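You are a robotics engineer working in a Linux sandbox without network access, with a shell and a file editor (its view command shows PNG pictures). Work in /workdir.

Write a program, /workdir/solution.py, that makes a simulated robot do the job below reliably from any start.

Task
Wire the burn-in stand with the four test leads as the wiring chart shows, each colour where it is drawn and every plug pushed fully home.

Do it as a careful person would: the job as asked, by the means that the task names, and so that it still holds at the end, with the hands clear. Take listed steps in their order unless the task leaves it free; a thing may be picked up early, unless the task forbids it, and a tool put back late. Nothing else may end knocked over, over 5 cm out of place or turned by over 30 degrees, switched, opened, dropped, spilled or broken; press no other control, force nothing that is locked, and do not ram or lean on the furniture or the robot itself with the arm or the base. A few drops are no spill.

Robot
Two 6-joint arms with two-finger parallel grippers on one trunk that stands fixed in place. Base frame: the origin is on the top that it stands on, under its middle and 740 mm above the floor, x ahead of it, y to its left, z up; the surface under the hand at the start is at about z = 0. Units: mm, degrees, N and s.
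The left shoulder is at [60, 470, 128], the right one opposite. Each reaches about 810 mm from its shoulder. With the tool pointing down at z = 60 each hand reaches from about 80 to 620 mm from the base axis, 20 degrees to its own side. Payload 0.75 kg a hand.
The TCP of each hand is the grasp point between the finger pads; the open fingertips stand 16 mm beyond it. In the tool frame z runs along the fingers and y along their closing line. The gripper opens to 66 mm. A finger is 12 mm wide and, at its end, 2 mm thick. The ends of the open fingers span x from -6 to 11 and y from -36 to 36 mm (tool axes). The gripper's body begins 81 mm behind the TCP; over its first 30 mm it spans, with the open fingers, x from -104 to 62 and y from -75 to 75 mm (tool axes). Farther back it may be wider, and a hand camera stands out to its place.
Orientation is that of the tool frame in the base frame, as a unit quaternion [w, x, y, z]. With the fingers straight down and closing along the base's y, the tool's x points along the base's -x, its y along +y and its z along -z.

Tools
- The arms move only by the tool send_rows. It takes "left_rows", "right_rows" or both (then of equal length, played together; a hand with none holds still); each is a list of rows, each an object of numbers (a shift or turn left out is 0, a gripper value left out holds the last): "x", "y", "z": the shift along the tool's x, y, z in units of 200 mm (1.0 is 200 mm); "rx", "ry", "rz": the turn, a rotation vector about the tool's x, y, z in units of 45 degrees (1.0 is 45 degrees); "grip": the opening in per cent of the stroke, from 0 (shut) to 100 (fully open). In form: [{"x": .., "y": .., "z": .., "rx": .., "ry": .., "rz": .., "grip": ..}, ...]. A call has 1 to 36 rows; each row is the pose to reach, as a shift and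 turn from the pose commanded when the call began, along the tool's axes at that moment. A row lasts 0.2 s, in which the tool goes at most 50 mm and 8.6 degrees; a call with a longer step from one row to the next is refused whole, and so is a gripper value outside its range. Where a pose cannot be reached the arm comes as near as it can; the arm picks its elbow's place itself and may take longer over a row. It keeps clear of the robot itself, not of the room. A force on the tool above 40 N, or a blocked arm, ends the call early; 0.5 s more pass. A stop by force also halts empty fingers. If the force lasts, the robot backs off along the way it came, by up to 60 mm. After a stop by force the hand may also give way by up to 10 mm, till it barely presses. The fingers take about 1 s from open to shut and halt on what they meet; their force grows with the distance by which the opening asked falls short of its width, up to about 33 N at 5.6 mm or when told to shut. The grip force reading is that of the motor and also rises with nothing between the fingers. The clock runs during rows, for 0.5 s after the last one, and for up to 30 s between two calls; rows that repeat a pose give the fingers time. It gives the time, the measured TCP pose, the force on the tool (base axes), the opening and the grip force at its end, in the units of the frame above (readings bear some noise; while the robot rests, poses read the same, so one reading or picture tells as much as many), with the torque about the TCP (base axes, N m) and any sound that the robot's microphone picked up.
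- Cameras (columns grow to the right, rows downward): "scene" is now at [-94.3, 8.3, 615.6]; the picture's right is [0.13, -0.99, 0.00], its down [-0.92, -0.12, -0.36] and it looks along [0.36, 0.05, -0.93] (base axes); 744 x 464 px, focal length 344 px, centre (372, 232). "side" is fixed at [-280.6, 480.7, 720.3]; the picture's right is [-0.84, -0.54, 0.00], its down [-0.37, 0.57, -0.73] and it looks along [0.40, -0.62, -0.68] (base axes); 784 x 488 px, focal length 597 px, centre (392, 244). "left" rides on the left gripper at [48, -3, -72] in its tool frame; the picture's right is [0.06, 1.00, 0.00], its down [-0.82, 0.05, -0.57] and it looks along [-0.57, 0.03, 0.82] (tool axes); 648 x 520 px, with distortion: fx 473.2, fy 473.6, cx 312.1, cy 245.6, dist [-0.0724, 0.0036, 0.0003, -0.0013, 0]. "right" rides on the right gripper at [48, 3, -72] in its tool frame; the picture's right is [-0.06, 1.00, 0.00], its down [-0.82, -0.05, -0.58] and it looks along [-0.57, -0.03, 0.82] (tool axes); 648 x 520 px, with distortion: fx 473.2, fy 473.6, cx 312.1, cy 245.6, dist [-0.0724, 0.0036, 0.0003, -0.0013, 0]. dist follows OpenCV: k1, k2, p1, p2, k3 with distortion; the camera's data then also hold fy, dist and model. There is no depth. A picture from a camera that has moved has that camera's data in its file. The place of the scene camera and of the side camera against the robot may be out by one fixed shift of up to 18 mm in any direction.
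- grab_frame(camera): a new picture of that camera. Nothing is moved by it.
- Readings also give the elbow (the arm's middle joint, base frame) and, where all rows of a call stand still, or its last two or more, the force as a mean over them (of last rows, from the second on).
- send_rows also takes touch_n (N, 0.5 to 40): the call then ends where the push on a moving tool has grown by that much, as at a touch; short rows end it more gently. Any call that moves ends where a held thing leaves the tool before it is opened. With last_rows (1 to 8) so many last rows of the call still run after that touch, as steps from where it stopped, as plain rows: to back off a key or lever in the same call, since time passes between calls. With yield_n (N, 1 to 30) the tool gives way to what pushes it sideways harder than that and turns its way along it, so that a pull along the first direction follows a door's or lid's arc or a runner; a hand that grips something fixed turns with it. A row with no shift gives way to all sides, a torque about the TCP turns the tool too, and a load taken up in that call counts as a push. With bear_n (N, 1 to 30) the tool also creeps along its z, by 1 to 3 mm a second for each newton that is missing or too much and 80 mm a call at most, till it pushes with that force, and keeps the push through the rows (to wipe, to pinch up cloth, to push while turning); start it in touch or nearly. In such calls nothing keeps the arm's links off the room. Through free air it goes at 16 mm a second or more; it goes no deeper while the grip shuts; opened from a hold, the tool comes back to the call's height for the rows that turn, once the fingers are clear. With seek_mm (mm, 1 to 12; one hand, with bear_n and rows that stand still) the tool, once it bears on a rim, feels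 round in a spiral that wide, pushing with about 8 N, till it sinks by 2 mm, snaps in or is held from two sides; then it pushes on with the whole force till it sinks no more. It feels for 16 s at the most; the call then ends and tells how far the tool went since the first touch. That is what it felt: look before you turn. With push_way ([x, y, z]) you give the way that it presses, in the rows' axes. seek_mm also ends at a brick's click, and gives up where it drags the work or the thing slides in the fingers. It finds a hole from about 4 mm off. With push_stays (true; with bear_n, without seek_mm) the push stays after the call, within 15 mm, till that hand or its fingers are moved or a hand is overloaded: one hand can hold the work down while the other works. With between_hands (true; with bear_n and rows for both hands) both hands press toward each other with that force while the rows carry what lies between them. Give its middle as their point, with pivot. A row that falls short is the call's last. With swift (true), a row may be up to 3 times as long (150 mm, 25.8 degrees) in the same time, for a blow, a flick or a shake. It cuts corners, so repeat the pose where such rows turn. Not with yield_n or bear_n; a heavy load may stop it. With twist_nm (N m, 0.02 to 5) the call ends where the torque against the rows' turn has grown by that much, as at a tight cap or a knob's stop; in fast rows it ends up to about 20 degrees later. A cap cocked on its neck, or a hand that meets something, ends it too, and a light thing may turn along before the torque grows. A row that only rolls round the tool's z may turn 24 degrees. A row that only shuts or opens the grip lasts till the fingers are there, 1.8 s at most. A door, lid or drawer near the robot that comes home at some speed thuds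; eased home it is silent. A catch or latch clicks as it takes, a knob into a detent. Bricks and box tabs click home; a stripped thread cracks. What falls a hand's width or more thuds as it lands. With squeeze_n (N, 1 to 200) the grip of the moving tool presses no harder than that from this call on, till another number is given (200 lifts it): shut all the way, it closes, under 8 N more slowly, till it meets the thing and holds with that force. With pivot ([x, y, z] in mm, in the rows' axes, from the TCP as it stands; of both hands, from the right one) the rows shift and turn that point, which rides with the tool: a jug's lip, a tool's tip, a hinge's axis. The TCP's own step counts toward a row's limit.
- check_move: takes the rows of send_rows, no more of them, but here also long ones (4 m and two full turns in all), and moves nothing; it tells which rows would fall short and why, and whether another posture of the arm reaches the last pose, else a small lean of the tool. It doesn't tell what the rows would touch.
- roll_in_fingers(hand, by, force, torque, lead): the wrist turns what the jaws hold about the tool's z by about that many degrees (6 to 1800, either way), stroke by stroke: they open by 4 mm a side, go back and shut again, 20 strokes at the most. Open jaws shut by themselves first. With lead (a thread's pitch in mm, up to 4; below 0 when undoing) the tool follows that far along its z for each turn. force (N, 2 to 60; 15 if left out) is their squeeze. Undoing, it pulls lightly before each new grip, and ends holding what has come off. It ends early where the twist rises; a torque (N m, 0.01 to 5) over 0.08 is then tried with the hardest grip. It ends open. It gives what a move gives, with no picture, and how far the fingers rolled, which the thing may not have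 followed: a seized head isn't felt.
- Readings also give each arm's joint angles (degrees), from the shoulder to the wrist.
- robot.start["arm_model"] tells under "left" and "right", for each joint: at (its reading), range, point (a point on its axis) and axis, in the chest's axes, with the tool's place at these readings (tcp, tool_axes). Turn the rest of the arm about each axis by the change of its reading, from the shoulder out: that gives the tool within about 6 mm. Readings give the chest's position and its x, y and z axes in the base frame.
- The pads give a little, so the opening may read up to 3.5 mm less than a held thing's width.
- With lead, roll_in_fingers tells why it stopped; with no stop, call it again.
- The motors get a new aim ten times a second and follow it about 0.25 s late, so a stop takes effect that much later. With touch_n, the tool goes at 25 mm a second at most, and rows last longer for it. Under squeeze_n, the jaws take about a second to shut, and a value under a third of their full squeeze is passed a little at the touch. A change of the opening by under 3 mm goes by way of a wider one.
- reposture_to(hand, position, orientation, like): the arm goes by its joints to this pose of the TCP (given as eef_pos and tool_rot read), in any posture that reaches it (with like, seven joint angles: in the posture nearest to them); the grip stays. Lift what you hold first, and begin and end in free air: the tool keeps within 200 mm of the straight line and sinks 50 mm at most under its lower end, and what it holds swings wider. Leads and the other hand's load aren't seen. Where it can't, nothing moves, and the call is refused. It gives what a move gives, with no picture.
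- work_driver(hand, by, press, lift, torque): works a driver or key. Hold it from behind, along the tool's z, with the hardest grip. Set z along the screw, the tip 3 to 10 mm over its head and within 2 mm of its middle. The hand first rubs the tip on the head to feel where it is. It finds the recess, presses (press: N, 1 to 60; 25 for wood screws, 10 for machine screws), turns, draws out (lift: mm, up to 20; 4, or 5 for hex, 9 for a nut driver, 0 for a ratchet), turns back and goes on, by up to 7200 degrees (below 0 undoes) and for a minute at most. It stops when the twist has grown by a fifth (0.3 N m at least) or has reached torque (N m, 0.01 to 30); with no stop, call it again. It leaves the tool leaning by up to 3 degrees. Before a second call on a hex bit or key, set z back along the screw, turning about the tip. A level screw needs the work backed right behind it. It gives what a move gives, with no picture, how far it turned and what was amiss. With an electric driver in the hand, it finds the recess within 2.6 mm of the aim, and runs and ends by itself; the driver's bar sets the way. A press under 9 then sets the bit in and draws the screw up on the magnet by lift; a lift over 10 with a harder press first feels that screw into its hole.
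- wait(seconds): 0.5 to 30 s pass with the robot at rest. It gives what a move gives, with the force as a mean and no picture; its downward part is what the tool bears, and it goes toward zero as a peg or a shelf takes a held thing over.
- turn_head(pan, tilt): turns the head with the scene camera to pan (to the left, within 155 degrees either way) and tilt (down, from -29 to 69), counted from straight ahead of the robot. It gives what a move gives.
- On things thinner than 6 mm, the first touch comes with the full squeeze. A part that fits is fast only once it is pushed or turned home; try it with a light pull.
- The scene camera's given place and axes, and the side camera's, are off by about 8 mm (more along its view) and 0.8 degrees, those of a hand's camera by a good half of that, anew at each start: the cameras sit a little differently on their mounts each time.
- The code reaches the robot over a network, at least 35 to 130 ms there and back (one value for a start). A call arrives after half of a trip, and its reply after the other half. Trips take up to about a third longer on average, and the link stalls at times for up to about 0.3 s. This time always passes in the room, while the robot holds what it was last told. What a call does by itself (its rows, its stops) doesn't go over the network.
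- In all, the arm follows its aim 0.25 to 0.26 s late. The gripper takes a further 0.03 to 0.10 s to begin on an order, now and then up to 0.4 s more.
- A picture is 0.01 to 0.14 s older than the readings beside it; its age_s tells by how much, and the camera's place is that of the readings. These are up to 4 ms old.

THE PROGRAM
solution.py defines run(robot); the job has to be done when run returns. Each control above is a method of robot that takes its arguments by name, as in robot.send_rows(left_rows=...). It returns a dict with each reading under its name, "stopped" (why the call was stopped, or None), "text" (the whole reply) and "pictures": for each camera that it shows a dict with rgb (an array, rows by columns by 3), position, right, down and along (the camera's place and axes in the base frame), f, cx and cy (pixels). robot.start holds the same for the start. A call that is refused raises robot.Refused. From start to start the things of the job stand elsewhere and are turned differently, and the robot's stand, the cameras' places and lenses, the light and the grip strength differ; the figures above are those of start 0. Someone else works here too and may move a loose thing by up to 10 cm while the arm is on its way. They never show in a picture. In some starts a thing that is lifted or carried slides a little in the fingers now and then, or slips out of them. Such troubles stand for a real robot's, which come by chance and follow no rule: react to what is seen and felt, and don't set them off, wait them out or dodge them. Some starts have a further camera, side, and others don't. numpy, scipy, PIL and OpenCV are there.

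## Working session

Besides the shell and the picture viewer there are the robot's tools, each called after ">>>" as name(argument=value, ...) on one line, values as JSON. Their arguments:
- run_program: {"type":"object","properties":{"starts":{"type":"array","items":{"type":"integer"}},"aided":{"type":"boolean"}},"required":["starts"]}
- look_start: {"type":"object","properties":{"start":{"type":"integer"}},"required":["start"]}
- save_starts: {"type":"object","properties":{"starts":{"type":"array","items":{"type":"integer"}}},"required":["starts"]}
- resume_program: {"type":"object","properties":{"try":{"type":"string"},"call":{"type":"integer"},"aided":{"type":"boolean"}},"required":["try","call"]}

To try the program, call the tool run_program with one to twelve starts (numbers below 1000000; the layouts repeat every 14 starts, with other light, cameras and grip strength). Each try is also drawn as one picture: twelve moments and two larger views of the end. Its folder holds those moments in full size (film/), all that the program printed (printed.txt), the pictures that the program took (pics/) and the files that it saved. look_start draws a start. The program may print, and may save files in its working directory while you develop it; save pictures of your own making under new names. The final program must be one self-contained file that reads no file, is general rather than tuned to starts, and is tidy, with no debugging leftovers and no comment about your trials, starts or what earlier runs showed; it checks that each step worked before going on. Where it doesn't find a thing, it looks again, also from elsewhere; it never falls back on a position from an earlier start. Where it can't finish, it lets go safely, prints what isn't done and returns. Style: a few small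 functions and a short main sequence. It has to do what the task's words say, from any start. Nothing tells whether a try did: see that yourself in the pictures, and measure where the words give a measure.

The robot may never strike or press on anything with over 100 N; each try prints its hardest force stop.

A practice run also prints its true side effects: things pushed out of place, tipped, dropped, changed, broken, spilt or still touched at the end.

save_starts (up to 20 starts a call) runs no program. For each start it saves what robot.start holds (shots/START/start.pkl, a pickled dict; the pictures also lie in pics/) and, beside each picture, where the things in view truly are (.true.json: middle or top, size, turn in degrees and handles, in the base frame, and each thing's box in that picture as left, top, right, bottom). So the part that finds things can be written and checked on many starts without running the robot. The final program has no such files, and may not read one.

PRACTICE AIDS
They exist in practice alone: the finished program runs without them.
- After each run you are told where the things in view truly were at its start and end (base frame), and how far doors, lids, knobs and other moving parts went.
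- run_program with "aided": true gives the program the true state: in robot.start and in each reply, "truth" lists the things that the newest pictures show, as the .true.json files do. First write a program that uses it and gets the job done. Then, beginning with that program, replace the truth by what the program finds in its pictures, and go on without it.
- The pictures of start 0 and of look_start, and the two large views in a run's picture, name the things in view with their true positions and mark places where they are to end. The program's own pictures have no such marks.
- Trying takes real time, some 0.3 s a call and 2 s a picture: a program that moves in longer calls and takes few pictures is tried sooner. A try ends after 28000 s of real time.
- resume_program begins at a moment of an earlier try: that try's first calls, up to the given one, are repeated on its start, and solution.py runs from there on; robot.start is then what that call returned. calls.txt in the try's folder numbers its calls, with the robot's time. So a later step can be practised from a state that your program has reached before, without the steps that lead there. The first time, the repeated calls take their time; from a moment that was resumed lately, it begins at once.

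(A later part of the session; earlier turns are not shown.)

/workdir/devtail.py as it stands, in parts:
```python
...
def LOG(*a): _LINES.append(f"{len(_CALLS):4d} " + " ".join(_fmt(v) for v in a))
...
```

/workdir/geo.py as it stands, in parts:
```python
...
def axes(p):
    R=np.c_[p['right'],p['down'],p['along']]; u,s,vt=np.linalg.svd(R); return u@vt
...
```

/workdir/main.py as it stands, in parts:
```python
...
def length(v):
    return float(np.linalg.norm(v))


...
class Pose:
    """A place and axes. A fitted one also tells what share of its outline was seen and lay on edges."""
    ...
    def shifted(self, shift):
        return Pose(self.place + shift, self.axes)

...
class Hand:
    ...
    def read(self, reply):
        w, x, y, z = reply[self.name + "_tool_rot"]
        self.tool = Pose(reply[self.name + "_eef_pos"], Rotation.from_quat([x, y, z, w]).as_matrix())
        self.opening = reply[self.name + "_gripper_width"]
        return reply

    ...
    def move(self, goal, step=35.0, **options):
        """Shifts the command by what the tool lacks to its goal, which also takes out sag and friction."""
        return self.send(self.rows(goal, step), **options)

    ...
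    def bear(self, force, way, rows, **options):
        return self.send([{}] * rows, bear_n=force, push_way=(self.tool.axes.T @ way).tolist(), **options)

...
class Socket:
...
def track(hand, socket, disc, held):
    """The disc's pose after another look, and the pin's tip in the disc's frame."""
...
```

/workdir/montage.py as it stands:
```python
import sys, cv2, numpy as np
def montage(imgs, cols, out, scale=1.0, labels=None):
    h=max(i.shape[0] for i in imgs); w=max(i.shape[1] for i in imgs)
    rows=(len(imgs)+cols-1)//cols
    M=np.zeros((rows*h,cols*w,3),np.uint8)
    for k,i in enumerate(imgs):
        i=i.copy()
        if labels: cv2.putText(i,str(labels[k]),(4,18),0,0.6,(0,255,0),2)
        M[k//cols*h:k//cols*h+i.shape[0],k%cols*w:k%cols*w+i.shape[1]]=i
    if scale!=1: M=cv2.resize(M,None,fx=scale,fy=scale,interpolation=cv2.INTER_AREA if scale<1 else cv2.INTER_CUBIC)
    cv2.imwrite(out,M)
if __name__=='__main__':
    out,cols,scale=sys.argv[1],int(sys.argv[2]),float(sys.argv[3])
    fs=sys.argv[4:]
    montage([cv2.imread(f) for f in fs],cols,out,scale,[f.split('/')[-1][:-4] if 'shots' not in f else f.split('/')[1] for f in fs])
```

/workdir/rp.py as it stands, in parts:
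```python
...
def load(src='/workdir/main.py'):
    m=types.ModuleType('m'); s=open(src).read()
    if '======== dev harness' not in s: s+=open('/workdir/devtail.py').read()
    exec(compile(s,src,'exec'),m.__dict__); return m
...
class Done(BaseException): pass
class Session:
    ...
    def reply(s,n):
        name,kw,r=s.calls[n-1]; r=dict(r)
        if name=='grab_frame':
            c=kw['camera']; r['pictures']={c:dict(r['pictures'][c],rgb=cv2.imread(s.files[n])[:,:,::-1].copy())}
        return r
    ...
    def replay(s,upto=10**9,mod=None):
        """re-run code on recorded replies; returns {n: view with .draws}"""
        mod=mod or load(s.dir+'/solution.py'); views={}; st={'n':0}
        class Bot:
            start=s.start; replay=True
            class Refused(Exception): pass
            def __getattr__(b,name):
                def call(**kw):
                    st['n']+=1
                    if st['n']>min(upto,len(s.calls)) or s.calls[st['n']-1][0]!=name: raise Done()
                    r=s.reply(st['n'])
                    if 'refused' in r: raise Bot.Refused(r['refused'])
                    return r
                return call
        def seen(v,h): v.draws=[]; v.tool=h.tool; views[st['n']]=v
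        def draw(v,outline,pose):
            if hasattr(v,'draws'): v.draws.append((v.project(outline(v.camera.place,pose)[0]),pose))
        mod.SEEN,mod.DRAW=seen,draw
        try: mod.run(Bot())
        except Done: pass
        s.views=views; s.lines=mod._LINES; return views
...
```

```bash
cd /workdir && ls runs && ls runs/014_start6 && grep -v "held" runs/014_start6/log.txt | cut -c1-150 | sed -n 1,110p
```

```text
002_start0
003_start0
004_start0
005_start0
005_start1
006_start0
007_start0
008_start0
009_start0
010_start0
010_start1
010_start10
010_start11
010_start2
010_start3
010_start4
010_start5
010_start6
010_start7
010_start8
010_start9
011_start0
012_start0
013_start0
013_start1
013_start6
014_start0
014_start6
calls.pkl
calls.txt
film
film.png
log.txt
pics
printed.txt
solution.py
  16 calibrate left [5.0 6.8 -2.5] 0.85
  30 calibrate right [-2.6 -8.1 -0.2] 0.96
  33 chart ((red red) (black black) (red red) (black black) (yellow yellow) (blue blue) (black blue) (red yellow))
  55 row ((red [299.7 295.3 35.8]) (black [298.8 243.8 37.5]) (red [295.5 117.9 38.6]) (black [296.1 71.0 38.8]) (yellow [295.6 14.6 40.4]) (blue [296
  66 plugs {red: (([206.0 99.6 -4.9] -8.14 1.00) ([192.5 30.9 -5.0] -5.89 0.99)), black: (([208.9 241.5 0.2] 0.41 1.00) ([208.0 312.3 0.9] 0.93 1.00))
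  67 === job left black [298.8 243.8 37.5] [208.9 241.5 0.2]
  71 plug 75 [204.1 234.0 4.9] [-1.4 -0.5 -0.7] 1.00 0.87
  73 plug 22 [203.7 234.4 6.8] [0.1 -1.1 -0.8] 0.65 1.00
  77 down [1.2 -4.7 0.7] [-0.4 0.1 0.0]
  79 shut [0.9 -3.0 1.3] 11.80
  91 TROUBLE the socket is not in sight
 105 plugs {red: (([206.4 99.3 -6.5] -7.93 1.00) ([192.8 30.6 -5.9] -5.90 1.00)), black: (([204.1 229.0 0.2] 4.74 1.00) ([208.3 312.2 0.4] 1.92 1.00))
 106 === job left black [298.8 243.8 37.5] [204.1 229.0 0.2]
 110 plug 75 [199.9 221.5 3.9] [-0.4 -0.1 3.9] 1.00 0.87
 112 plug 22 [196.7 222.2 5.9] [0.1 0.6 3.9] 0.93 1.00
 115 down [1.5 -6.8 1.5] [-0.8 -0.2 -0.1]
 117 shut [1.1 -4.9 1.8] 11.80
 122 disc [292.9 244.5 40.2] [0.0 -1.4 -0.7] 1.00 0.80
 124 track tip [-23.0 4.1 -2.7] turn [0.7 0.4 0.0] [292.5 244.7 40.2] 1.00 0.89
 126 track tip [-8.1 -0.6 -0.8] turn [-0.1 0.1 0.1] [292.2 245.0 40.0] 1.00 0.64
 128 track tip [-3.0 -0.4 -0.1] turn [-0.1 0.1 0.0] [292.3 245.1 39.9] 1.00 0.52
 129   . {bear_n: 7} [271.2 245.3 50.5] F [-6.9 5.3 4.0] 11.80 () 
 130 track tip [12.5 -0.1 -0.8] turn [0.1 0.6 0.3] [292.4 245.6 39.6] 1.00 0.17
 131   . {bear_n: 25} [277.7 246.0 50.4] F [-27.9 5.2 -5.6] 11.80 (heard: snap) 
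 132 track tip [19.2 -0.5 -0.8] turn [-1.0 -0.1 -1.2] [292.4 245.6 39.6] 0.00 0.00
 133   . {bear_n: 2} [277.1 245.7 50.5] F [-3.7 -3.7 -4.0] 11.80 () 
 134 track tip [19.1 0.1 0.5] turn [-1.4 -2.2 -0.2] [292.4 245.0 39.4] 1.00 0.16
 149 plugs {red: (([206.4 99.5 -5.3] -7.78 1.00) ([192.4 30.8 -6.2] -6.08 1.00)), black: (([208.6 312.3 0.8] 2.39 1.00) ([291.2 251.8 32.0] 0.94 0.61)
 150 === job left red [295.5 117.9 38.6] [206.4 99.5 -5.3]
 154 plug 75 [199.7 95.2 3.1] [-1.2 -0.8 -8.6] 1.00 0.82
 156 plug 22 [197.0 96.4 5.1] [-0.9 -2.6 -8.7] 1.00 1.00
 158 down [-0.2 0.2 2.2] [0.3 -0.3 -0.0]
 160 shut [-1.5 1.9 2.4] 11.80
 172 TROUBLE the socket is not in sight
 186 plugs {red: (([200.6 96.0 -5.9] -13.95 1.00) ([192.6 30.5 -5.4] -6.93 1.00)), black: (([208.0 312.2 1.5] 2.38 0.99))}
 187 === job left red [295.5 117.9 38.6] [200.6 96.0 -5.9]
 191 plug 75 [193.0 91.7 4.1] [-1.0 0.6 -14.8] 1.00 0.85
 193 plug 22 [190.9 93.0 5.5] [-0.2 0.7 -14.8] 1.00 1.00
 196 down [1.4 -4.0 1.3] [-0.4 -0.1 -0.6]
 198 shut [0.7 -2.3 1.2] 11.80
 203 disc [290.4 118.8 40.4] [-0.0 -0.9 -0.7] 1.00 0.77
 205 track tip [-21.7 3.4 -1.6] turn [0.3 -0.0 0.5] [290.7 119.5 39.9] 1.00 0.89
 207 track tip [-9.3 0.8 -1.0] turn [0.3 0.2 -0.0] [290.8 119.6 39.9] 1.00 0.77
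 209 track tip [-3.4 -0.2 -0.6] turn [0.2 0.2 -0.0] [290.8 119.6 39.8] 1.00 0.59
 210   . {bear_n: 7} [260.0 118.4 49.5] F [-8.4 8.8 3.6] 11.80 () 
 211 track tip [3.7 -1.7 -2.3] turn [0.4 0.9 0.2] [290.9 119.9 39.7] 1.00 0.42
 212   . {bear_n: 1} [259.7 118.3 49.4] F [-2.2 0.6 1.1] 11.80 () 
 214 track tip [-1.0 -0.1 -3.7] turn [0.8 0.6 -0.1] [290.9 119.7 39.6] 1.00 0.62
 216 track tip [-2.6 -1.3 -0.6] turn [0.5 0.5 -0.3] [290.7 119.6 39.6] 1.00 0.52
 218 track tip [-3.0 -0.7 0.8] turn [0.4 0.4 -0.3] [290.9 119.7 39.4] 1.00 0.52
 220 track tip [-3.0 0.1 0.1] turn [0.5 0.5 -0.3] [290.6 119.8 39.7] 1.00 0.48
 221   . {bear_n: 7} [259.4 120.2 52.8] F [-8.5 4.8 -0.6] 11.80 () 
 222 track tip [2.9 -0.6 1.1] turn [0.4 1.1 -1.0] [290.7 120.2 39.8] 1.00 0.34
 223   . {bear_n: 1} [259.1 119.7 52.9] F [-1.8 -1.6 -0.6] 11.80 () 
 225 track tip [2.2 2.3 -0.3] turn [0.7 0.6 -0.3] [290.7 120.0 39.6] 1.00 0.38
 227 track tip [-3.1 -0.6 -0.2] turn [0.4 0.5 -0.3] [290.9 119.8 39.7] 1.00 0.56
 228   . {bear_n: 7} [259.2 118.6 53.0] F [-6.8 4.4 -1.1] 11.80 () 
 229 track tip [3.1 -2.2 1.0] turn [0.4 1.2 -1.0] [290.5 120.0 40.0] 1.00 0.36
 230   . {bear_n: 1} [258.9 117.9 53.3] F [-2.5 -1.7 0.1] 11.80 () 
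 232 track tip [2.9 0.4 -0.7] turn [0.5 0.5 -0.4] [290.6 119.8 39.5] 1.00 0.33
 234 track tip [-2.5 1.5 -2.0] turn [0.7 0.6 -0.2] [291.0 119.8 39.7] 1.00 0.58
 236 track tip [-4.2 1.4 -1.8] turn [0.8 0.6 -0.3] [290.9 119.7 39.8] 1.00 0.62
 238 track tip [-4.1 1.8 -1.1] turn [1.0 0.7 -0.2] [290.8 119.9 39.8] 1.00 0.67
 240 track tip [-3.3 -0.5 1.8] turn [0.8 0.6 -0.3] [291.0 119.8 39.9] 1.00 0.50
 242 track tip [-3.2 -0.7 2.1] turn [0.7 0.6 -0.3] [290.9 119.7 39.9] 1.00 0.47
 243   . {bear_n: 7} [259.0 115.2 56.0] F [-7.4 4.9 0.2] 11.80 () 
 244 track tip [2.5 -5.5 4.3] turn [0.3 1.1 -1.2] [291.1 119.8 39.7] 1.00 0.17
 245   . {bear_n: 1} [258.9 114.8 56.1] F [-3.2 -0.1 0.1] 11.80 () 
 247 track tip [2.1 2.0 -3.1] turn [0.8 0.7 -0.4] [290.8 119.9 39.7] 1.00 0.44
 249 track tip [-1.1 0.6 -0.9] turn [0.5 0.5 -0.4] [290.9 119.8 39.7] 1.00 0.41
 251 track tip [-3.6 0.5 -0.6] turn [0.6 0.6 -0.4] [290.8 119.9 39.7] 1.00 0.53
 252   . {bear_n: 7} [259.1 119.7 53.7] F [-7.7 5.2 -0.8] 11.80 () 
 253 track tip [2.5 -1.0 1.7] turn [0.4 1.2 -1.0] [290.9 120.0 39.8] 1.00 0.34
 254   . {bear_n: 1} [258.9 119.3 53.9] F [-2.1 0.3 -1.9] 11.80 () 
 256 track tip [2.1 -0.9 2.0] turn [0.3 0.6 -0.4] [291.1 119.8 39.5] 1.00 0.34
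 258 track tip [-1.7 1.5 -1.7] turn [0.6 0.6 -0.2] [290.9 119.9 39.7] 1.00 0.52
 260 track tip [-3.2 0.7 -1.7] turn [0.6 0.6 -0.3] [290.8 119.7 39.8] 1.00 0.58
 262 track tip [-3.4 1.2 -1.5] turn [0.7 0.6 -0.3] [291.1 119.7 39.8] 1.00 0.59
 264 track tip [-3.4 1.8 -0.7] turn [0.9 0.7 -0.2] [290.6 119.9 39.7] 1.00 0.58
 266 track tip [-2.7 0.4 1.2] turn [0.8 0.6 -0.2] [291.0 119.7 39.7] 1.00 0.41
 267   . {bear_n: 7} [258.9 115.0 57.1] F [-7.5 5.8 0.1] 11.80 () 
 268 track tip [2.4 -5.3 5.2] turn [0.2 1.1 -1.2] [291.0 119.7 39.7] 0.00 0.00
 269   . {bear_n: 1} [258.8 114.6 57.1] F [-2.3 -0.3 -0.5] 11.80 () 
 269 TROUBLE the pin does not find the hole
 282 plugs {red: (([254.6 123.2 -4.2] -9.95 1.00) ([193.0 30.7 -5.6] -9.78 1.00)), black: (([205.0 309.7 2.0] 4.04 1.00))}
 283 === job left red [295.5 117.9 38.6] [254.6 123.2 -4.2]
 287 plug 75 [247.4 118.6 4.0] [-0.7 0.1 -10.9] 1.00 0.85
 289 plug 22 [244.4 119.0 5.8] [-0.2 -0.8 -10.9] 0.99 1.00
 293 down [4.1 -5.7 1.8] [-1.2 -0.2 0.3]
 295 shut [3.0 -4.1 1.4] 11.80
 301 disc [289.9 119.3 40.3] [0.0 -1.1 -0.9] 1.00 0.73
 303 track tip [-22.3 4.7 -1.8] turn [0.8 0.5 -0.2] [289.9 118.8 40.2] 1.00 0.81
 305 track tip [-7.4 -0.8 -0.2] turn [-0.3 0.1 0.4] [290.1 118.9 40.2] 1.00 0.52
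 307 track tip [-3.8 -0.0 0.1] turn [-0.3 0.0 0.3] [290.3 119.3 40.3] 1.00 0.39
 308   . {bear_n: 7} [260.3 116.1 49.4] F [-9.2 5.3 1.3] 11.80 () 
 309 track tip [2.5 -3.7 -2.1] turn [-0.1 0.6 -0.5] [290.4 119.3 39.9] 1.00 0.39
 310   . {bear_n: 1} [259.9 115.3 49.3] F [-2.0 0.0 -1.3] 11.80 () 
 312 track tip [1.1 1.1 -2.9] turn [0.1 0.3 0.3] [290.4 119.3 40.0] 1.00 0.33
 314 track tip [-3.0 -0.1 -0.8] turn [0.1 0.2 -0.0] [290.1 119.1 40.0] 1.00 0.41
 316 track tip [-3.3 -0.0 -0.6] turn [0.1 0.2 -0.0] [290.3 119.1 39.9] 1.00 0.41
 317   . {bear_n: 7} [260.3 117.9 53.8] F [-6.9 5.1 -1.4] 11.80 () 
 318 track tip [2.1 -2.1 2.5] turn [-0.1 0.7 -0.7] [290.9 119.3 40.0] 1.00 0.33
 319   . {bear_n: 1} [260.2 117.3 54.0] F [-2.6 -1.0 -1.4] 11.80 () 
 321 track tip [1.7 0.8 0.4] turn [-0.0 0.2 -0.0] [290.6 119.0 39.9] 1.00 0.31
 323 track tip [-0.9 0.4 -0.8] turn [-0.1 0.2 0.2] [289.9 119.0 40.0] 1.00 0.33
 325 track tip [-3.3 -0.7 -0.6] turn [-0.2 0.1 0.2] [290.2 118.9 40.1] 1.00 0.48
 327 track tip [-2.9 -0.6 -0.9] turn [-0.2 0.2 0.2] [289.8 118.9 40.3] 1.00 0.48
 329 track tip [-3.6 0.4 -0.5] turn [-0.2 0.1 0.1] [290.1 118.8 40.2] 1.00 0.38
 330   . {bear_n: 7} [260.6 122.0 51.9] F [-8.4 6.1 -1.3] 11.80 () 
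 331 track tip [3.1 2.0 0.1] turn [0.0 0.8 -0.3] [289.9 119.2 40.1] 1.00 0.30
```

View /workdir/v/a.png

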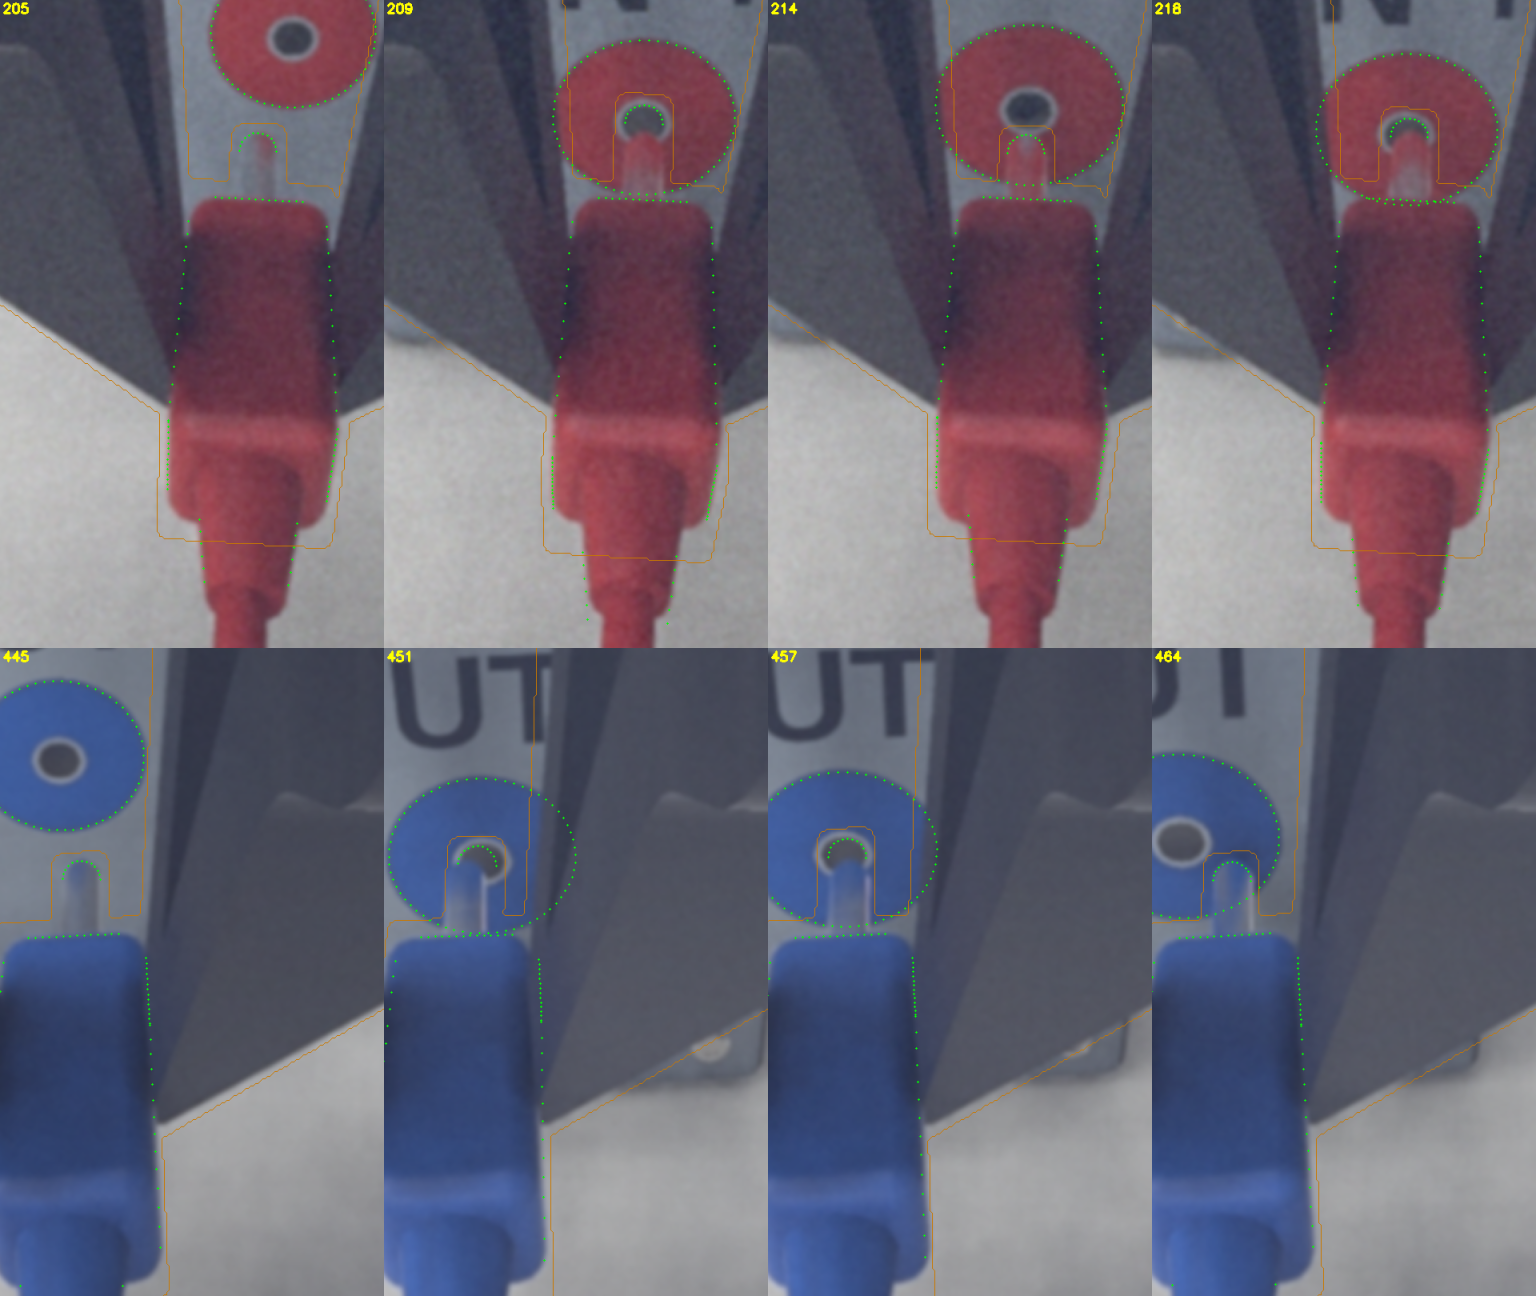

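```bash
cd /workdir && cat > mkexp.py <<'EOF'
"""mkexp.py RUN N EXPFILE : solution.py = main.py + devtail + EXPFILE; state of the replayed run at call N is injected as STATE"""
import sys, pickle, inspect, types, numpy as np
import rp
run,N,f=sys.argv[1],int(sys.argv[2]),sys.argv[3]
S=rp.Session(run); mod=rp.load(S.dir+'/solution.py'); st={'n':0}; state={}
def flat(v):
    if isinstance(v,mod.Pose): return ('Pose',v.place.tolist(),v.axes.tolist())
    if isinstance(v,mod.Hand): return ('Hand',v.name,flat(v.mount),flat(v.true_mount))
    if isinstance(v,mod.Socket): return ('Socket',v.colour,v.lead,flat(v.pose),v.done)
    if isinstance(v,list): return [flat(x) for x in v]
    if isinstance(v,(str,int,float)): return v
    if isinstance(v,np.floating): return float(v)
class Bot:
    start=S.start; replay=True
    class Refused(Exception): pass
    def __getattr__(b,name):
        def call(**kw):
            st['n']+=1
            if st['n']>N:
                for fr in inspect.stack()[::-1]:
                    if fr.frame.f_globals is mod.__dict__:
                        for k,v in fr.frame.f_locals.items():
                            if k in('hand','hands','socket','sockets','disc','held','plug'): state[k]=flat(v)
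                raise rp.Done()
            return S.reply(st['n'])
        return call
try: mod.run(Bot())
except rp.Done: pass
src=open('main.py').read()+f'''
STATE={state!r}
def unflat(v,robot,cache={{}}):
    if isinstance(v,list): return [unflat(x,robot) for x in v]
    if not isinstance(v,tuple): return v
    if v[0]=="Pose": return Pose(v[1],np.array(v[2]))
    if v[0]=="Socket":
        s=Socket(v[1],v[2],unflat(v[3],robot)); s.done=v[4]; return s
    if v[1] not in cache:
        h=Hand.__new__(Hand); h.robot,h.name,h.side=robot,v[1],1 if v[1]=="left" else -1
        h.mount,h.true_mount=unflat(v[2],robot),unflat(v[3],robot); h.read(robot.start); cache[v[1]]=h
    return cache[v[1]]
def run(robot):
    import types
    experiment(robot,types.SimpleNamespace(**{{k:unflat(v,robot) for k,v in STATE.items()}}))
'''+open(f).read()+open('devtail.py').read()
compile(src,'s','exec'); open('solution.py','w').write(src); print('ok',list(state), S.calls[N-1][0])
EOF
cat > e1.py <<'EOF'

def experiment(robot, s):
    hand, socket, disc, held = s.hand, s.socket, s.disc, s.held
    for off in ((0,0),(0,-2),(2,-2),(-2,-2),(0,-4),(3,0),(-3,-4),(0,2),(3,-4),(-3,0)):
        LOG("=== off", off)
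        disc, tip = track(hand, socket, disc, held)
        for _ in range(3):
            hand.move(hand.tool.shifted(disc.axes @ (np.array([-2, *off]) - tip)))
            disc, tip = track(hand, socket, disc, held)
            if length(tip[1:] - off) < 1 and tip[0] > -5: break
        r = hand.bear(9, disc.axes[:, 0], 10, seek_mm=5)
        LOG(r["clock"], [l for l in r["text"].split("\n") if not l.startswith(("left", "right", "chest", "head", "clock"))])
        disc, tip = track(hand, socket, disc, held)
        hand.bear(1, disc.axes[:, 0], 8)
        hand.move(hand.tool.shifted(-(max(tip[0],0) + 8) * disc.axes[:, 0]), 5)
EOF
python3 mkexp.py 014_start6 208 e1.py; sed -n 205,212p runs/014_start6/calls.txt | cut -c1-150
```

```text
ok ['hands', 'sockets', 'socket', 'plug', 'hand', 'held', 'disc'] send_rows
205 218.9 s grab_frame
206 219.9 s send_rows
207 220.0 s grab_frame
208 221.0 s send_rows
209 221.1 s grab_frame
210 223.8 s send_rows
211 223.8 s grab_frame
212 226.1 s send_rows
```

>>> resume_program(try="014_start6", call=208, aided=true)

```text
start 6: the program ran to its end; ended at 414 s after 100 calls; force stops 0; side effects: burn red plug is still touched; picture: runs/015_start6/film.png
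truly, at the start (base frame, mm): black test lead middle [76.0, 275.0, 3.0]; black plug middle [202.0, 310.0, 7.0], turned -90.0 degrees; black plug middle [202.0, 240.0, 7.0], turned -90.0 degrees; red test lead middle [69.0, 85.0, 3.0]; red plug middle [198.0, 102.0, 7.0], turned -98.0 degrees; red plug middle [189.0, 33.0, 7.0], turned -98.0 degrees; blue test lead middle [108.0, -106.0, 3.0]; blue plug middle [202.0, -17.0, 7.0], turned -62.0 degrees; blue plug middle [235.0, -79.0, 7.0], turned -62.0 degrees; yellow test lead middle [19.0, -278.0, 3.0]; yellow plug middle [132.0, -214.0, 7.0], turned -76.0 degrees; yellow plug middle [149.0, -282.0, 7.0], turned -76.0 degrees; wiring chart middle [528.0, 78.0, 133.0], turned -91.0 degrees
truly, at the end (base frame, mm): black test lead middle [126.0, 248.0, 11.0]; black plug middle [202.0, 310.0, 7.0], turned -88.0 degrees; black plug middle [279.0, 250.0, 38.0], turned -90.0 degrees; red test lead middle [119.0, 135.0, 21.0]; red plug middle [263.0, 137.0, 47.0], turned -96.0 degrees; red plug middle [190.0, 32.0, 7.0], turned -111.0 degrees; blue test lead middle [108.0, -106.0, 3.0]; blue plug middle [202.0, -17.0, 7.0], turned -62.0 degrees; blue plug middle [235.0, -79.0, 7.0], turned -62.0 degrees; yellow test lead middle [19.0, -278.0, 3.0]; yellow plug middle [132.0, -214.0, 7.0], turned -76.0 degrees; yellow plug middle [149.0, -282.0, 7.0], turned -76.0 degrees; wiring chart middle [528.0, 78.0, 133.0], turned -91.0 degrees
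```

```bash
cd /workdir; grep -v " held " runs/015_start6/log.txt | cut -c1-330 | sed -e 's/turn \[[^]]*\]//' | head -90
```

```text
   0 === off (0 0)
   1 track tip [-3.5 -0.2 -0.5]  [291.1 119.8 39.8] 1.00 0.59
   3 track tip [-2.5 -0.9 -0.1]  [291.1 119.7 39.4] 1.00 0.52
   5 track tip [14.8 -0.1 -1.9]  [291.1 120.1 39.3] 1.00 0.16
   6   . {bear_n: 1} [271.4 120.0 49.6] F [-2.1 3.7 -0.6] 11.80 () 
   7 === off (0 -2)
   8 track tip [-3.0 -1.3 -4.4]  [290.9 119.8 39.4] 1.00 0.64
  10 track tip [-3.4 -0.3 -3.9]  [290.9 119.8 39.6] 1.00 0.67
  12 track tip [-2.4 1.6 -3.5]  [291.0 119.9 39.5] 1.00 0.66
  14 track tip [-3.0 2.9 -3.4]  [290.9 119.8 39.6] 1.00 0.64
  16 track tip [11.0 -0.2 -0.9]  [290.8 120.4 39.3] 1.00 0.20
  17   . {bear_n: 1} [268.0 120.2 52.4] F [-2.9 3.6 -2.1] 11.80 () 
  18 === off (2 -2)
  19 track tip [-3.5 -1.6 -2.9]  [291.1 120.1 39.3] 1.00 0.59
  21 track tip [-2.3 1.7 -3.9]  [291.1 120.1 39.3] 1.00 0.66
  23 track tip [-2.5 2.2 -2.6]  [291.2 120.3 39.5] 1.00 0.67
  25 track tip [11.6 -0.4 -1.3]  [290.7 120.5 39.6] 1.00 0.19
  26   . {bear_n: 1} [269.0 120.4 52.8] F [-3.9 3.7 -0.4] 11.80 () 
  27 === off (-2 -2)
  28 track tip [-4.1 -2.1 -2.4]  [291.3 120.2 39.0] 1.00 0.58
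  30 track tip [-3.5 -1.2 -2.5]  [291.3 120.2 39.3] 1.00 0.62
  32 track tip [13.8 -0.5 -2.7]  [291.2 120.7 39.3] 1.00 0.19
  33   . {bear_n: 1} [271.7 119.5 51.8] F [-3.5 4.1 -0.8] 11.80 () 
  34 === off (0 -4)
  35 track tip [-3.1 -2.9 -3.5]  [292.0 120.0 39.1] 1.00 0.53
  37 track tip [-3.1 1.7 -6.4]  [291.6 120.5 39.3] 0.94 0.75
  39 track tip [-3.0 1.7 -6.4]  [291.5 120.5 39.3] 0.98 0.69
  41 track tip [-3.0 2.5 -5.4]  [291.6 120.4 39.0] 1.00 0.70
  43 track tip [11.2 -0.2 -2.4]  [291.7 120.6 39.0] 1.00 0.17
  44   . {bear_n: 1} [270.2 119.7 52.3] F [-3.2 4.2 -1.0] 11.80 () 
  45 === off (3 0)
  46 track tip [9.9 0.0 -2.2]  [291.6 120.5 39.1] 1.00 0.20
  48 track tip [-13.5 1.6 -5.5]  [291.7 120.4 39.3] 1.00 0.89
  50 track tip [-6.0 6.8 -2.6]  [292.4 120.7 38.8] 0.98 0.67
  52 track tip [-2.4 2.1 3.6]  [292.2 120.6 39.1] 1.00 0.48
  54 track tip [8.0 -0.2 -2.3]  [291.9 120.9 38.8] 1.00 0.30
  55   . {bear_n: 1} [267.8 121.1 53.8] F [-2.1 3.0 -0.1] 11.80 () 
  56 === off (-3 -4)
  57 track tip [-3.3 -1.4 -4.6]  [292.2 120.7 38.5] 1.00 0.59
  59 track tip [-3.3 -1.3 -4.6]  [292.1 120.7 38.6] 1.00 0.59
  61 track tip [-2.7 -1.0 -3.8]  [292.2 120.8 38.6] 1.00 0.61
  63 track tip [-1.6 -3.6 -1.1]  [292.4 120.8 38.6] 1.00 0.45
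  64   . {bear_n: 9, seek_mm: 5} [270.3 123.2 56.4] F [-14.9 -2.9 1.2] 11.80 () 
  64 333.80 (the left tool went since the first touch: [7.1, 8.5, 1.6])
  65 track tip [8.5 -0.4 -1.0]  [292.4 121.4 38.4] 1.00 0.19
  66   . {bear_n: 1} [269.8 122.9 56.0] F [-3.1 -11.9 0.3] 11.80 () 
  67 === off (0 2)
  68 track tip [3.5 10.2 -3.2]  [292.4 121.3 38.4] 1.00 0.33
  70 track tip [3.2 9.6 2.7]  [292.4 121.3 38.4] 0.00 0.00
  72 track tip [-2.1 -0.2 8.0]  [293.0 121.2 38.4] 1.00 0.25
  74 track tip [-1.5 -1.4 4.0]  [292.8 120.9 38.4] 1.00 0.42
  75   . {bear_n: 9, seek_mm: 5} [270.6 123.2 56.6] F [-13.7 -2.8 0.1] 11.80 () 
  75 359.20 (the left tool went since the first touch: [6.2, 4.9, -0.9])
  76 track tip [8.9 -0.8 -0.8]  [292.3 121.8 38.2] 1.00 0.19
  77   . {bear_n: 1} [270.3 123.4 56.4] F [-3.5 -11.0 -4.4] 11.80 () 
  78 === off (3 -4)
  79 track tip [4.2 6.7 1.0]  [292.3 121.8 38.2] 0.00 0.00
  81 track tip [4.3 8.5 -0.0]  [292.3 121.8 38.2] 0.00 0.00
  83 track tip [-0.1 4.8 -0.2]  [292.4 121.3 38.4] 1.00 0.53
  85 track tip [-1.8 2.1 -2.7]  [292.2 121.3 38.4] 1.00 0.61
  86   . {bear_n: 9, seek_mm: 5} [270.2 121.3 56.7] F [-11.7 5.9 10.6] 11.80 () 
  86 384.60 (the left tool went since the first touch: [4.8, -3.6, 7.3])
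  87 track tip [9.1 -1.3 -0.8]  [292.2 121.5 38.5] 1.00 0.19
  88   . {bear_n: 1} [269.7 121.4 56.2] F [-2.5 -2.1 7.9] 11.80 () 
  89 === off (-3 0)
  90 track tip [0.1 2.2 -4.8]  [292.0 121.1 38.2] 1.00 0.62
  92 track tip [-5.2 1.8 -4.0]  [292.2 120.9 38.7] 1.00 0.83
  94 track tip [-2.4 -4.1 4.7]  [292.5 121.2 38.4] 1.00 0.34
  96 track tip [-1.9 -5.6 4.9]  [292.5 121.1 38.2] 1.00 0.17
  97   . {bear_n: 9, seek_mm: 5} [271.1 123.4 58.9] F [-11.4 -3.9 1.0] 11.80 () 
  97 410.10 (the left tool went since the first touch: [5.9, 6.9, 1.3])
  98 track tip [9.7 -1.5 1.5]  [292.2 121.8 38.2] 1.00 0.20
  99   . {bear_n: 1} [270.9 124.1 58.5] F [-3.0 -9.1 -5.9] 11.80 () 
```

```bash
cd /workdir && for d in runs/010_start* runs/013* runs/014* runs/015*; do echo "$d $(stat -c %y $d/solution.py | cut -c12-19) first-pic $(ls -tr $d/pics/*.png | head -1 | xargs stat -c %y | cut -c12-19) last-pic $(ls -t $d/pics/*.png | head -1 | xargs stat -c %y | cut -c12-19) film $(stat -c %y $d/film.png | cut -c12-19) calls $(tail -1 $d/calls.txt) pics $(ls $d/pics/*.png | wc -l)"; done; grep -E " held " runs/015_start6/log.txt | cut -c1-100 | awk 'NR%6==1'
```

```text
runs/010_start0 18:22:24 first-pic 00:00:00 last-pic 00:00:00 film 00:00:00 calls 32 38.9 s send_rows pics 18
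runs/010_start1 18:23:15 first-pic 00:00:00 last-pic 00:00:00 film 00:00:00 calls 32 38.8 s send_rows pics 18
runs/010_start10 18:22:50 first-pic 00:00:00 last-pic 00:00:00 film 00:00:00 calls 32 37.2 s send_rows pics 18
runs/010_start11 18:22:47 first-pic 00:00:00 last-pic 00:00:00 film 00:00:00 calls 32 36.8 s send_rows pics 18
runs/010_start2 18:23:12 first-pic 00:00:00 last-pic 00:00:00 film 00:00:00 calls 32 35.8 s send_rows pics 18
runs/010_start3 18:22:27 first-pic 00:00:00 last-pic 00:00:00 film 00:00:00 calls 32 38.7 s send_rows pics 18
runs/010_start4 18:22:24 first-pic 00:00:00 last-pic 00:00:00 film 00:00:00 calls 32 38.4 s send_rows pics 18
runs/010_start5 18:22:49 first-pic 00:00:00 last-pic 00:00:00 film 00:00:00 calls 32 36.5 s send_rows pics 18
runs/010_start6 18:22:48 first-pic 00:00:00 last-pic 00:00:00 film 00:00:00 calls 32 39.1 s send_rows pics 18
runs/010_start7 18:22:27 first-pic 00:00:00 last-pic 00:00:00 film 00:00:00 calls 32 38.4 s send_rows pics 18
runs/010_start8 18:23:10 first-pic 00:00:00 last-pic 00:00:00 film 00:00:00 calls 32 36.9 s send_rows pics 18
runs/010_start9 18:23:13 first-pic 00:00:00 last-pic 00:00:00 film 00:00:00 calls 32 35.6 s send_rows pics 18
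runs/013_start0 18:53:11 first-pic 00:00:00 last-pic 00:00:00 film 00:00:00 calls 75 75.3 s grab_frame pics 27
runs/013_start1 18:53:15 first-pic 00:00:00 last-pic 00:00:00 film 00:00:00 calls 75 73.8 s grab_frame pics 27
runs/013_start6 18:53:14 first-pic 00:00:00 last-pic 00:00:00 film 00:00:00 calls 75 74.5 s grab_frame pics 27
runs/014_start0 18:57:12 first-pic 00:00:00 last-pic 00:00:00 film 00:00:00 calls 394 419.2 s send_rows pics 121
runs/014_start6 18:57:12 first-pic 00:00:00 last-pic 00:00:00 film 00:00:00 calls 923 888.3 s send_rows pics 330
runs/015_start6 19:31:15 first-pic 00:00:00 last-pic 00:00:00 film 00:00:00 calls 308 414.1 s send_rows pics 45
   1 held [2.6 0.2 13.1] [-0.1 -10.3 0.4] 0.81 0.76
  10 held [2.4 0.2 12.3] [-0.2 -4.5 0.5] 0.80 0.75
  19 held [2.6 0.1 12.8] [-0.2 -4.4 0.3] 0.72 0.75
  28 held [2.6 0.1 12.9] [-0.1 -5.0 0.3] 0.72 0.75
  37 held [2.3 0.1 10.4] [-0.0 9.4 0.1] 0.58 0.60
  46 held [1.9 0.1 8.3] [-0.0 -1.4 0.0] 0.57 0.64
  54 held [2.1 0.0 9.6] [-0.1 5.8 -0.4] 0.52 0.61
  68 held [3.8 0.3 12.4] [-0.3 -2.7 -0.4] 0.79 0.75
  81 held [5.0 0.0 12.9] [-0.0 -7.8 -1.7] 0.55 0.77
  94 held [3.1 0.0 7.7] [-0.0 0.9 0.1] 0.40 0.63
```

```bash
cd /workdir && python3 - <<'EOF'
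import pickle
st,calls=pickle.load(open('runs/015_start6/calls.pkl','rb'))
for n in (4,15,24,31,42,53,64):
    print(n,[l for l in calls[n-1][2]['text'].split('\n') if not l.startswith(('right','chest','head','left_j','left_el','left_t','left_grip'))], calls[n-1][2]['stopped'])
print(calls[3][2].keys())
EOF
```

```text
4 ['clock: 226.1', 'left_eef_pos: [271.4, 120.0, 49.6]', 'left_contact_force: [0.2, -0.4, -0.8]', 'left_mean force: [-5.37, 5.45, 0.96]', "left joints allow a turn about the tool's z of: [250.0, -90.0]", 'the left tool went since the first touch: [10.9, 0.9, 0.1]', 'stopped in row 10 (left hand): it sank and bears again, or is held from two sides; the commanded pose is now the measured one'] stopped in row 10 (left hand): it sank and bears again, or is held from two sides; the commanded pose is now the measured one
15 ['clock: 240.4', 'left_eef_pos: [268.0, 120.1, 52.4]', 'left_contact_force: [0.9, -1.0, -2.6]', 'left_mean force: [-7.31, 4.09, -3.22]', "left joints allow a turn about the tool's z of: [240.0, -100.0]", 'the left tool went since the first touch: [8.0, -0.7, 0.5]', 'stopped in row 10 (left hand): it sank and bears again, or is held from two sides; the commanded pose is now the measured one'] stopped in row 10 (left hand): it sank and bears again, or is held from two sides; the commanded pose is now the measured one
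24 ['clock: 254.0', 'left_eef_pos: [268.9, 120.4, 52.7]', 'left_contact_force: [1.7, -1.5, -2.1]', 'left_mean force: [-7.69, 3.64, -0.04]', "left joints allow a turn about the tool's z of: [240.0, -100.0]", 'the left tool went since the first touch: [7.2, -1.2, -0.6]', 'stopped in row 10 (left hand): it sank and bears again, or is held from two sides; the commanded pose is now the measured one'] stopped in row 10 (left hand): it sank and bears again, or is held from two sides; the commanded pose is now the measured one
31 ['clock: 274.9', 'left_eef_pos: [271.7, 119.4, 51.7]', 'left_contact_force: [1.0, -1.2, -0.3]', 'left_mean force: [-8.57, 3.92, 1.38]', "left joints allow a turn about the tool's z of: [240.0, -100.0]", 'the left tool went since the first touch: [6.5, -1.0, -1.5]', 'stopped in row 10 (left hand): it sank and bears again, or is held from two sides; the commanded pose is now the measured one'] stopped in row 10 (left hand): it sank and bears again, or is held from two sides; the commanded pose is now the measured one
42 ['clock: 290.1', 'left_eef_pos: [270.2, 119.6, 52.3]', 'left_contact_force: [0.8, -0.7, -0.8]', 'left_mean force: [-7.68, 4.29, -0.01]', "left joints allow a turn about the tool's z of: [240.0, -100.0]", 'the left tool went since the first touch: [6.6, -0.2, -0.4]', 'stopped in row 10 (left hand): it sank and bears again, or is held from two sides; the commanded pose is now the measured one'] stopped in row 10 (left hand): it sank and bears again, or is held from two sides; the commanded pose is now the measured one
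53 ['clock: 308.4', 'left_eef_pos: [267.9, 121.0, 53.8]', 'left_contact_force: [0.8, -2.0, -1.5]', 'left_mean force: [-8.22, 1.35, -0.71]', "left joints allow a turn about the tool's z of: [230.0, -110.0]", 'the left tool went since the first touch: [5.6, 2.7, -8.5]', 'stopped in row 10 (left hand): it sank and bears again, or is held from two sides; the commanded pose is now the measured one'] stopped in row 10 (left hand): it sank and bears again, or is held from two sides; the commanded pose is now the measured one
64 ['clock: 333.8', 'left_eef_pos: [270.3, 123.2, 56.4]', 'left_contact_force: [-14.9, -2.9, 1.2]', 'left_mean force: [-8.66, -0.37, -0.97]', "left joints allow a turn about the tool's z of: [230.0, -110.0]", 'the left tool went since the first touch: [7.1, 8.5, 1.6]'] None
dict_keys(['stopped', 'text', 'clock', 'left_eef_pos', 'left_tool_rot', 'left_contact_force', 'left_mean force', 'left_torque', 'left_gripper_width', 'left_grip_force', 'left_joint angles', 'left_elbow', 'right_eef_pos', 'right_tool_rot', 'right_contact_force', 'right_mean force', 'right_torque', 'right_gripper_width', 'right_grip_force', 'right_joint angles', 'right_elbow', "left joints allow a turn about the tool's z of", 'the left tool went since the first touch', 'chest position', 'chest axes', 'stopped in row 10 (left hand)', 'truth', 'pictures'])
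```

```bash
cd /workdir && stat -c '%y %n' runs/01[345]_* runs/01[345]_*/log.txt runs/01[345]_*/printed.txt | cut -c12-19,36-; ls -la --time-style=full-iso rp.py main.py v/a.png | cut -c30-
```

```text
18:55:21 runs/013_start0
18:55:23 runs/013_start1
18:55:21 runs/013_start6
19:09:21 runs/014_start0
19:26:51 runs/014_start6
19:44:48 runs/015_start6
19:09:01 runs/014_start0/log.txt
19:26:21 runs/014_start6/log.txt
19:44:21 runs/015_start6/log.txt
18:55:11 runs/013_start0/printed.txt
18:55:13 runs/013_start1/printed.txt
18:55:12 runs/013_start6/printed.txt
19:09:01 runs/014_start0/printed.txt
19:26:21 runs/014_start6/printed.txt
19:31:15 runs/015_start6/printed.txt
653 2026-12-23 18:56:48.090513641 +0000 main.py
131 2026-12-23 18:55:52.713057306 +0000 rp.py
687 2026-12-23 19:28:07.953149822 +0000 v/a.png
```

```bash
cd /workdir && python3 - <<'EOF'
import json,glob
for s in range(14):
    f=sorted(glob.glob(f'shots/{s}/pics/*scene*.true.json'))[0]
    t=json.load(open(f)); t=t if isinstance(t,list) else t.get('things',t)
    out=[]
    for o in t:
        if 'plug' in o['name']: 
            p=o.get('middle'); out.append(f"{o['name'][:3]}({p[0]:.0f},{p[1]:.0f},{o.get('turn',o.get('turned',0))+90:.0f})")
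    print(s,' '.join(out))
print(t[1])
EOF
python3 -c "
from montage import montage
import cv2
montage([cv2.imread(f'runs/014_start0/film/'+f) for f in sorted(__import__('os').listdir('runs/014_start0/film'))[-2:]],2,'v/a.png',1)" ; ls runs/014_start0/film
```

```text
00_0s.png
01_22s.png
02_44s.png
03_72s.png
04_97s.png
05_124s.png
06_148s.png
07_184s.png
08_227s.png
09_284s.png
10_355s.png
11_419s.pngTraceback (most recent call last):
  File "<stdin>", line 8, in <module>
TypeError: 'NoneType' object is not subscriptable
```

```bash
cd /workdir && python3 - <<'EOF'
import json,glob
for s in range(14):
    out={}
    for f in sorted(glob.glob(f'shots/{s}/pics/*.true.json')):
        t=json.load(open(f)); t=t if isinstance(t,list) else t.get('things',t)
        for o in t:
            if 'plug' in o['name']:
                k=[k for k in o if 'mid' in k or 'cent' in k][0]; p=o[k]; a=[v for kk,v in o.items() if 'turn' in kk or 'yaw' in kk][0]
                out[(-round(p[1]))]=f"{o['name'][:3]}({p[0]:.0f},{p[1]:.0f},{a+90:.0f})"
    print(s,' '.join(out[k] for k in sorted(out)))
print(o)
EOF
```

```text
0 bla(118,217,-2) bla(116,147,-2) red(190,2,36) red(232,-55,36) blu(188,-141,13) blu(196,-208,9) yel(223,-260,-8) yel(221,-328,-12)
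1 bla(146,295,-6) bla(139,226,-6) red(229,180,-20) red(205,114,-20) blu(185,-59,13) blu(201,-127,13) yel(188,-201,21) yel(213,-266,21)
2 bla(97,229,20) red(246,192,-19) bla(122,163,20) red(223,126,-19) blu(202,-56,-4) blu(197,-126,-4) yel(232,-227,-19) yel(209,-293,-19)
3 bla(178,356,14) bla(195,288,14) red(199,204,8) red(209,135,8) blu(177,-3,14) blu(194,-70,14) yel(233,-245,-20) yel(209,-310,-20)
4 bla(215,319,-11) bla(202,250,-11) red(160,119,-1) red(159,49,-1) blu(215,-67,17) blu(235,-134,17) yel(126,-178,-28) yel(93,-239,-28)
5 bla(156,200,-38) bla(113,144,-38) red(173,24,-37) red(131,-31,-37) blu(161,-160,10) blu(174,-229,9) yel(120,-286,-20) yel(94,-351,-22)
6 bla(202,310,0) bla(202,240,0) red(198,102,-8) red(189,33,-8) blu(202,-17,28) blu(235,-79,28) yel(132,-214,14) yel(149,-282,14)
7 bla(68,222,28) bla(101,160,28) red(204,7,27) red(235,-56,27) blu(145,-59,0) blu(144,-127,-6) yel(187,-227,-21) yel(162,-292,-21)
8 bla(218,356,10) bla(231,287,10) red(156,88,-24) blu(223,38,-21) red(127,24,-25) blu(198,-27,-21) yel(168,-157,-34) yel(129,-215,-34)
9 bla(182,327,1) bla(184,257,1) red(160,118,-15) red(141,50,-15) blu(169,-69,35) blu(209,-126,35) yel(191,-216,26) yel(222,-279,26)
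10 bla(124,252,22) bla(150,188,22) red(245,124,5) red(251,55,5) blu(200,-163,2) blu(203,-233,2) yel(129,-267,-7) yel(120,-337,-7)
11 bla(195,226,-21) bla(169,161,-21) red(144,3,25) red(174,-61,25) blu(143,-139,36) blu(184,-195,36) yel(97,-258,-13) yel(81,-326,-13)
12 bla(208,303,-5) bla(201,234,-5) red(237,101,7) red(246,32,7) blu(232,-55,-3) blu(228,-125,-3) yel(124,-256,-14) yel(107,-324,-14)
13 bla(216,366,14) bla(233,299,14) red(240,113,7) red(249,43,7) blu(153,0,17) blu(169,-66,14) yel(135,-128,-3) yel(134,-197,-3)
{'name': 'wiring chart', 'centre': [530.0, 45.0, 133.0], 'size': [420.0, 193.0, 265.0], 'yaw': -91.0, 'tilt': 0, 'foot_top_z': [0.0, 265.0], 'box': [164, 0, 396, 165]}
```

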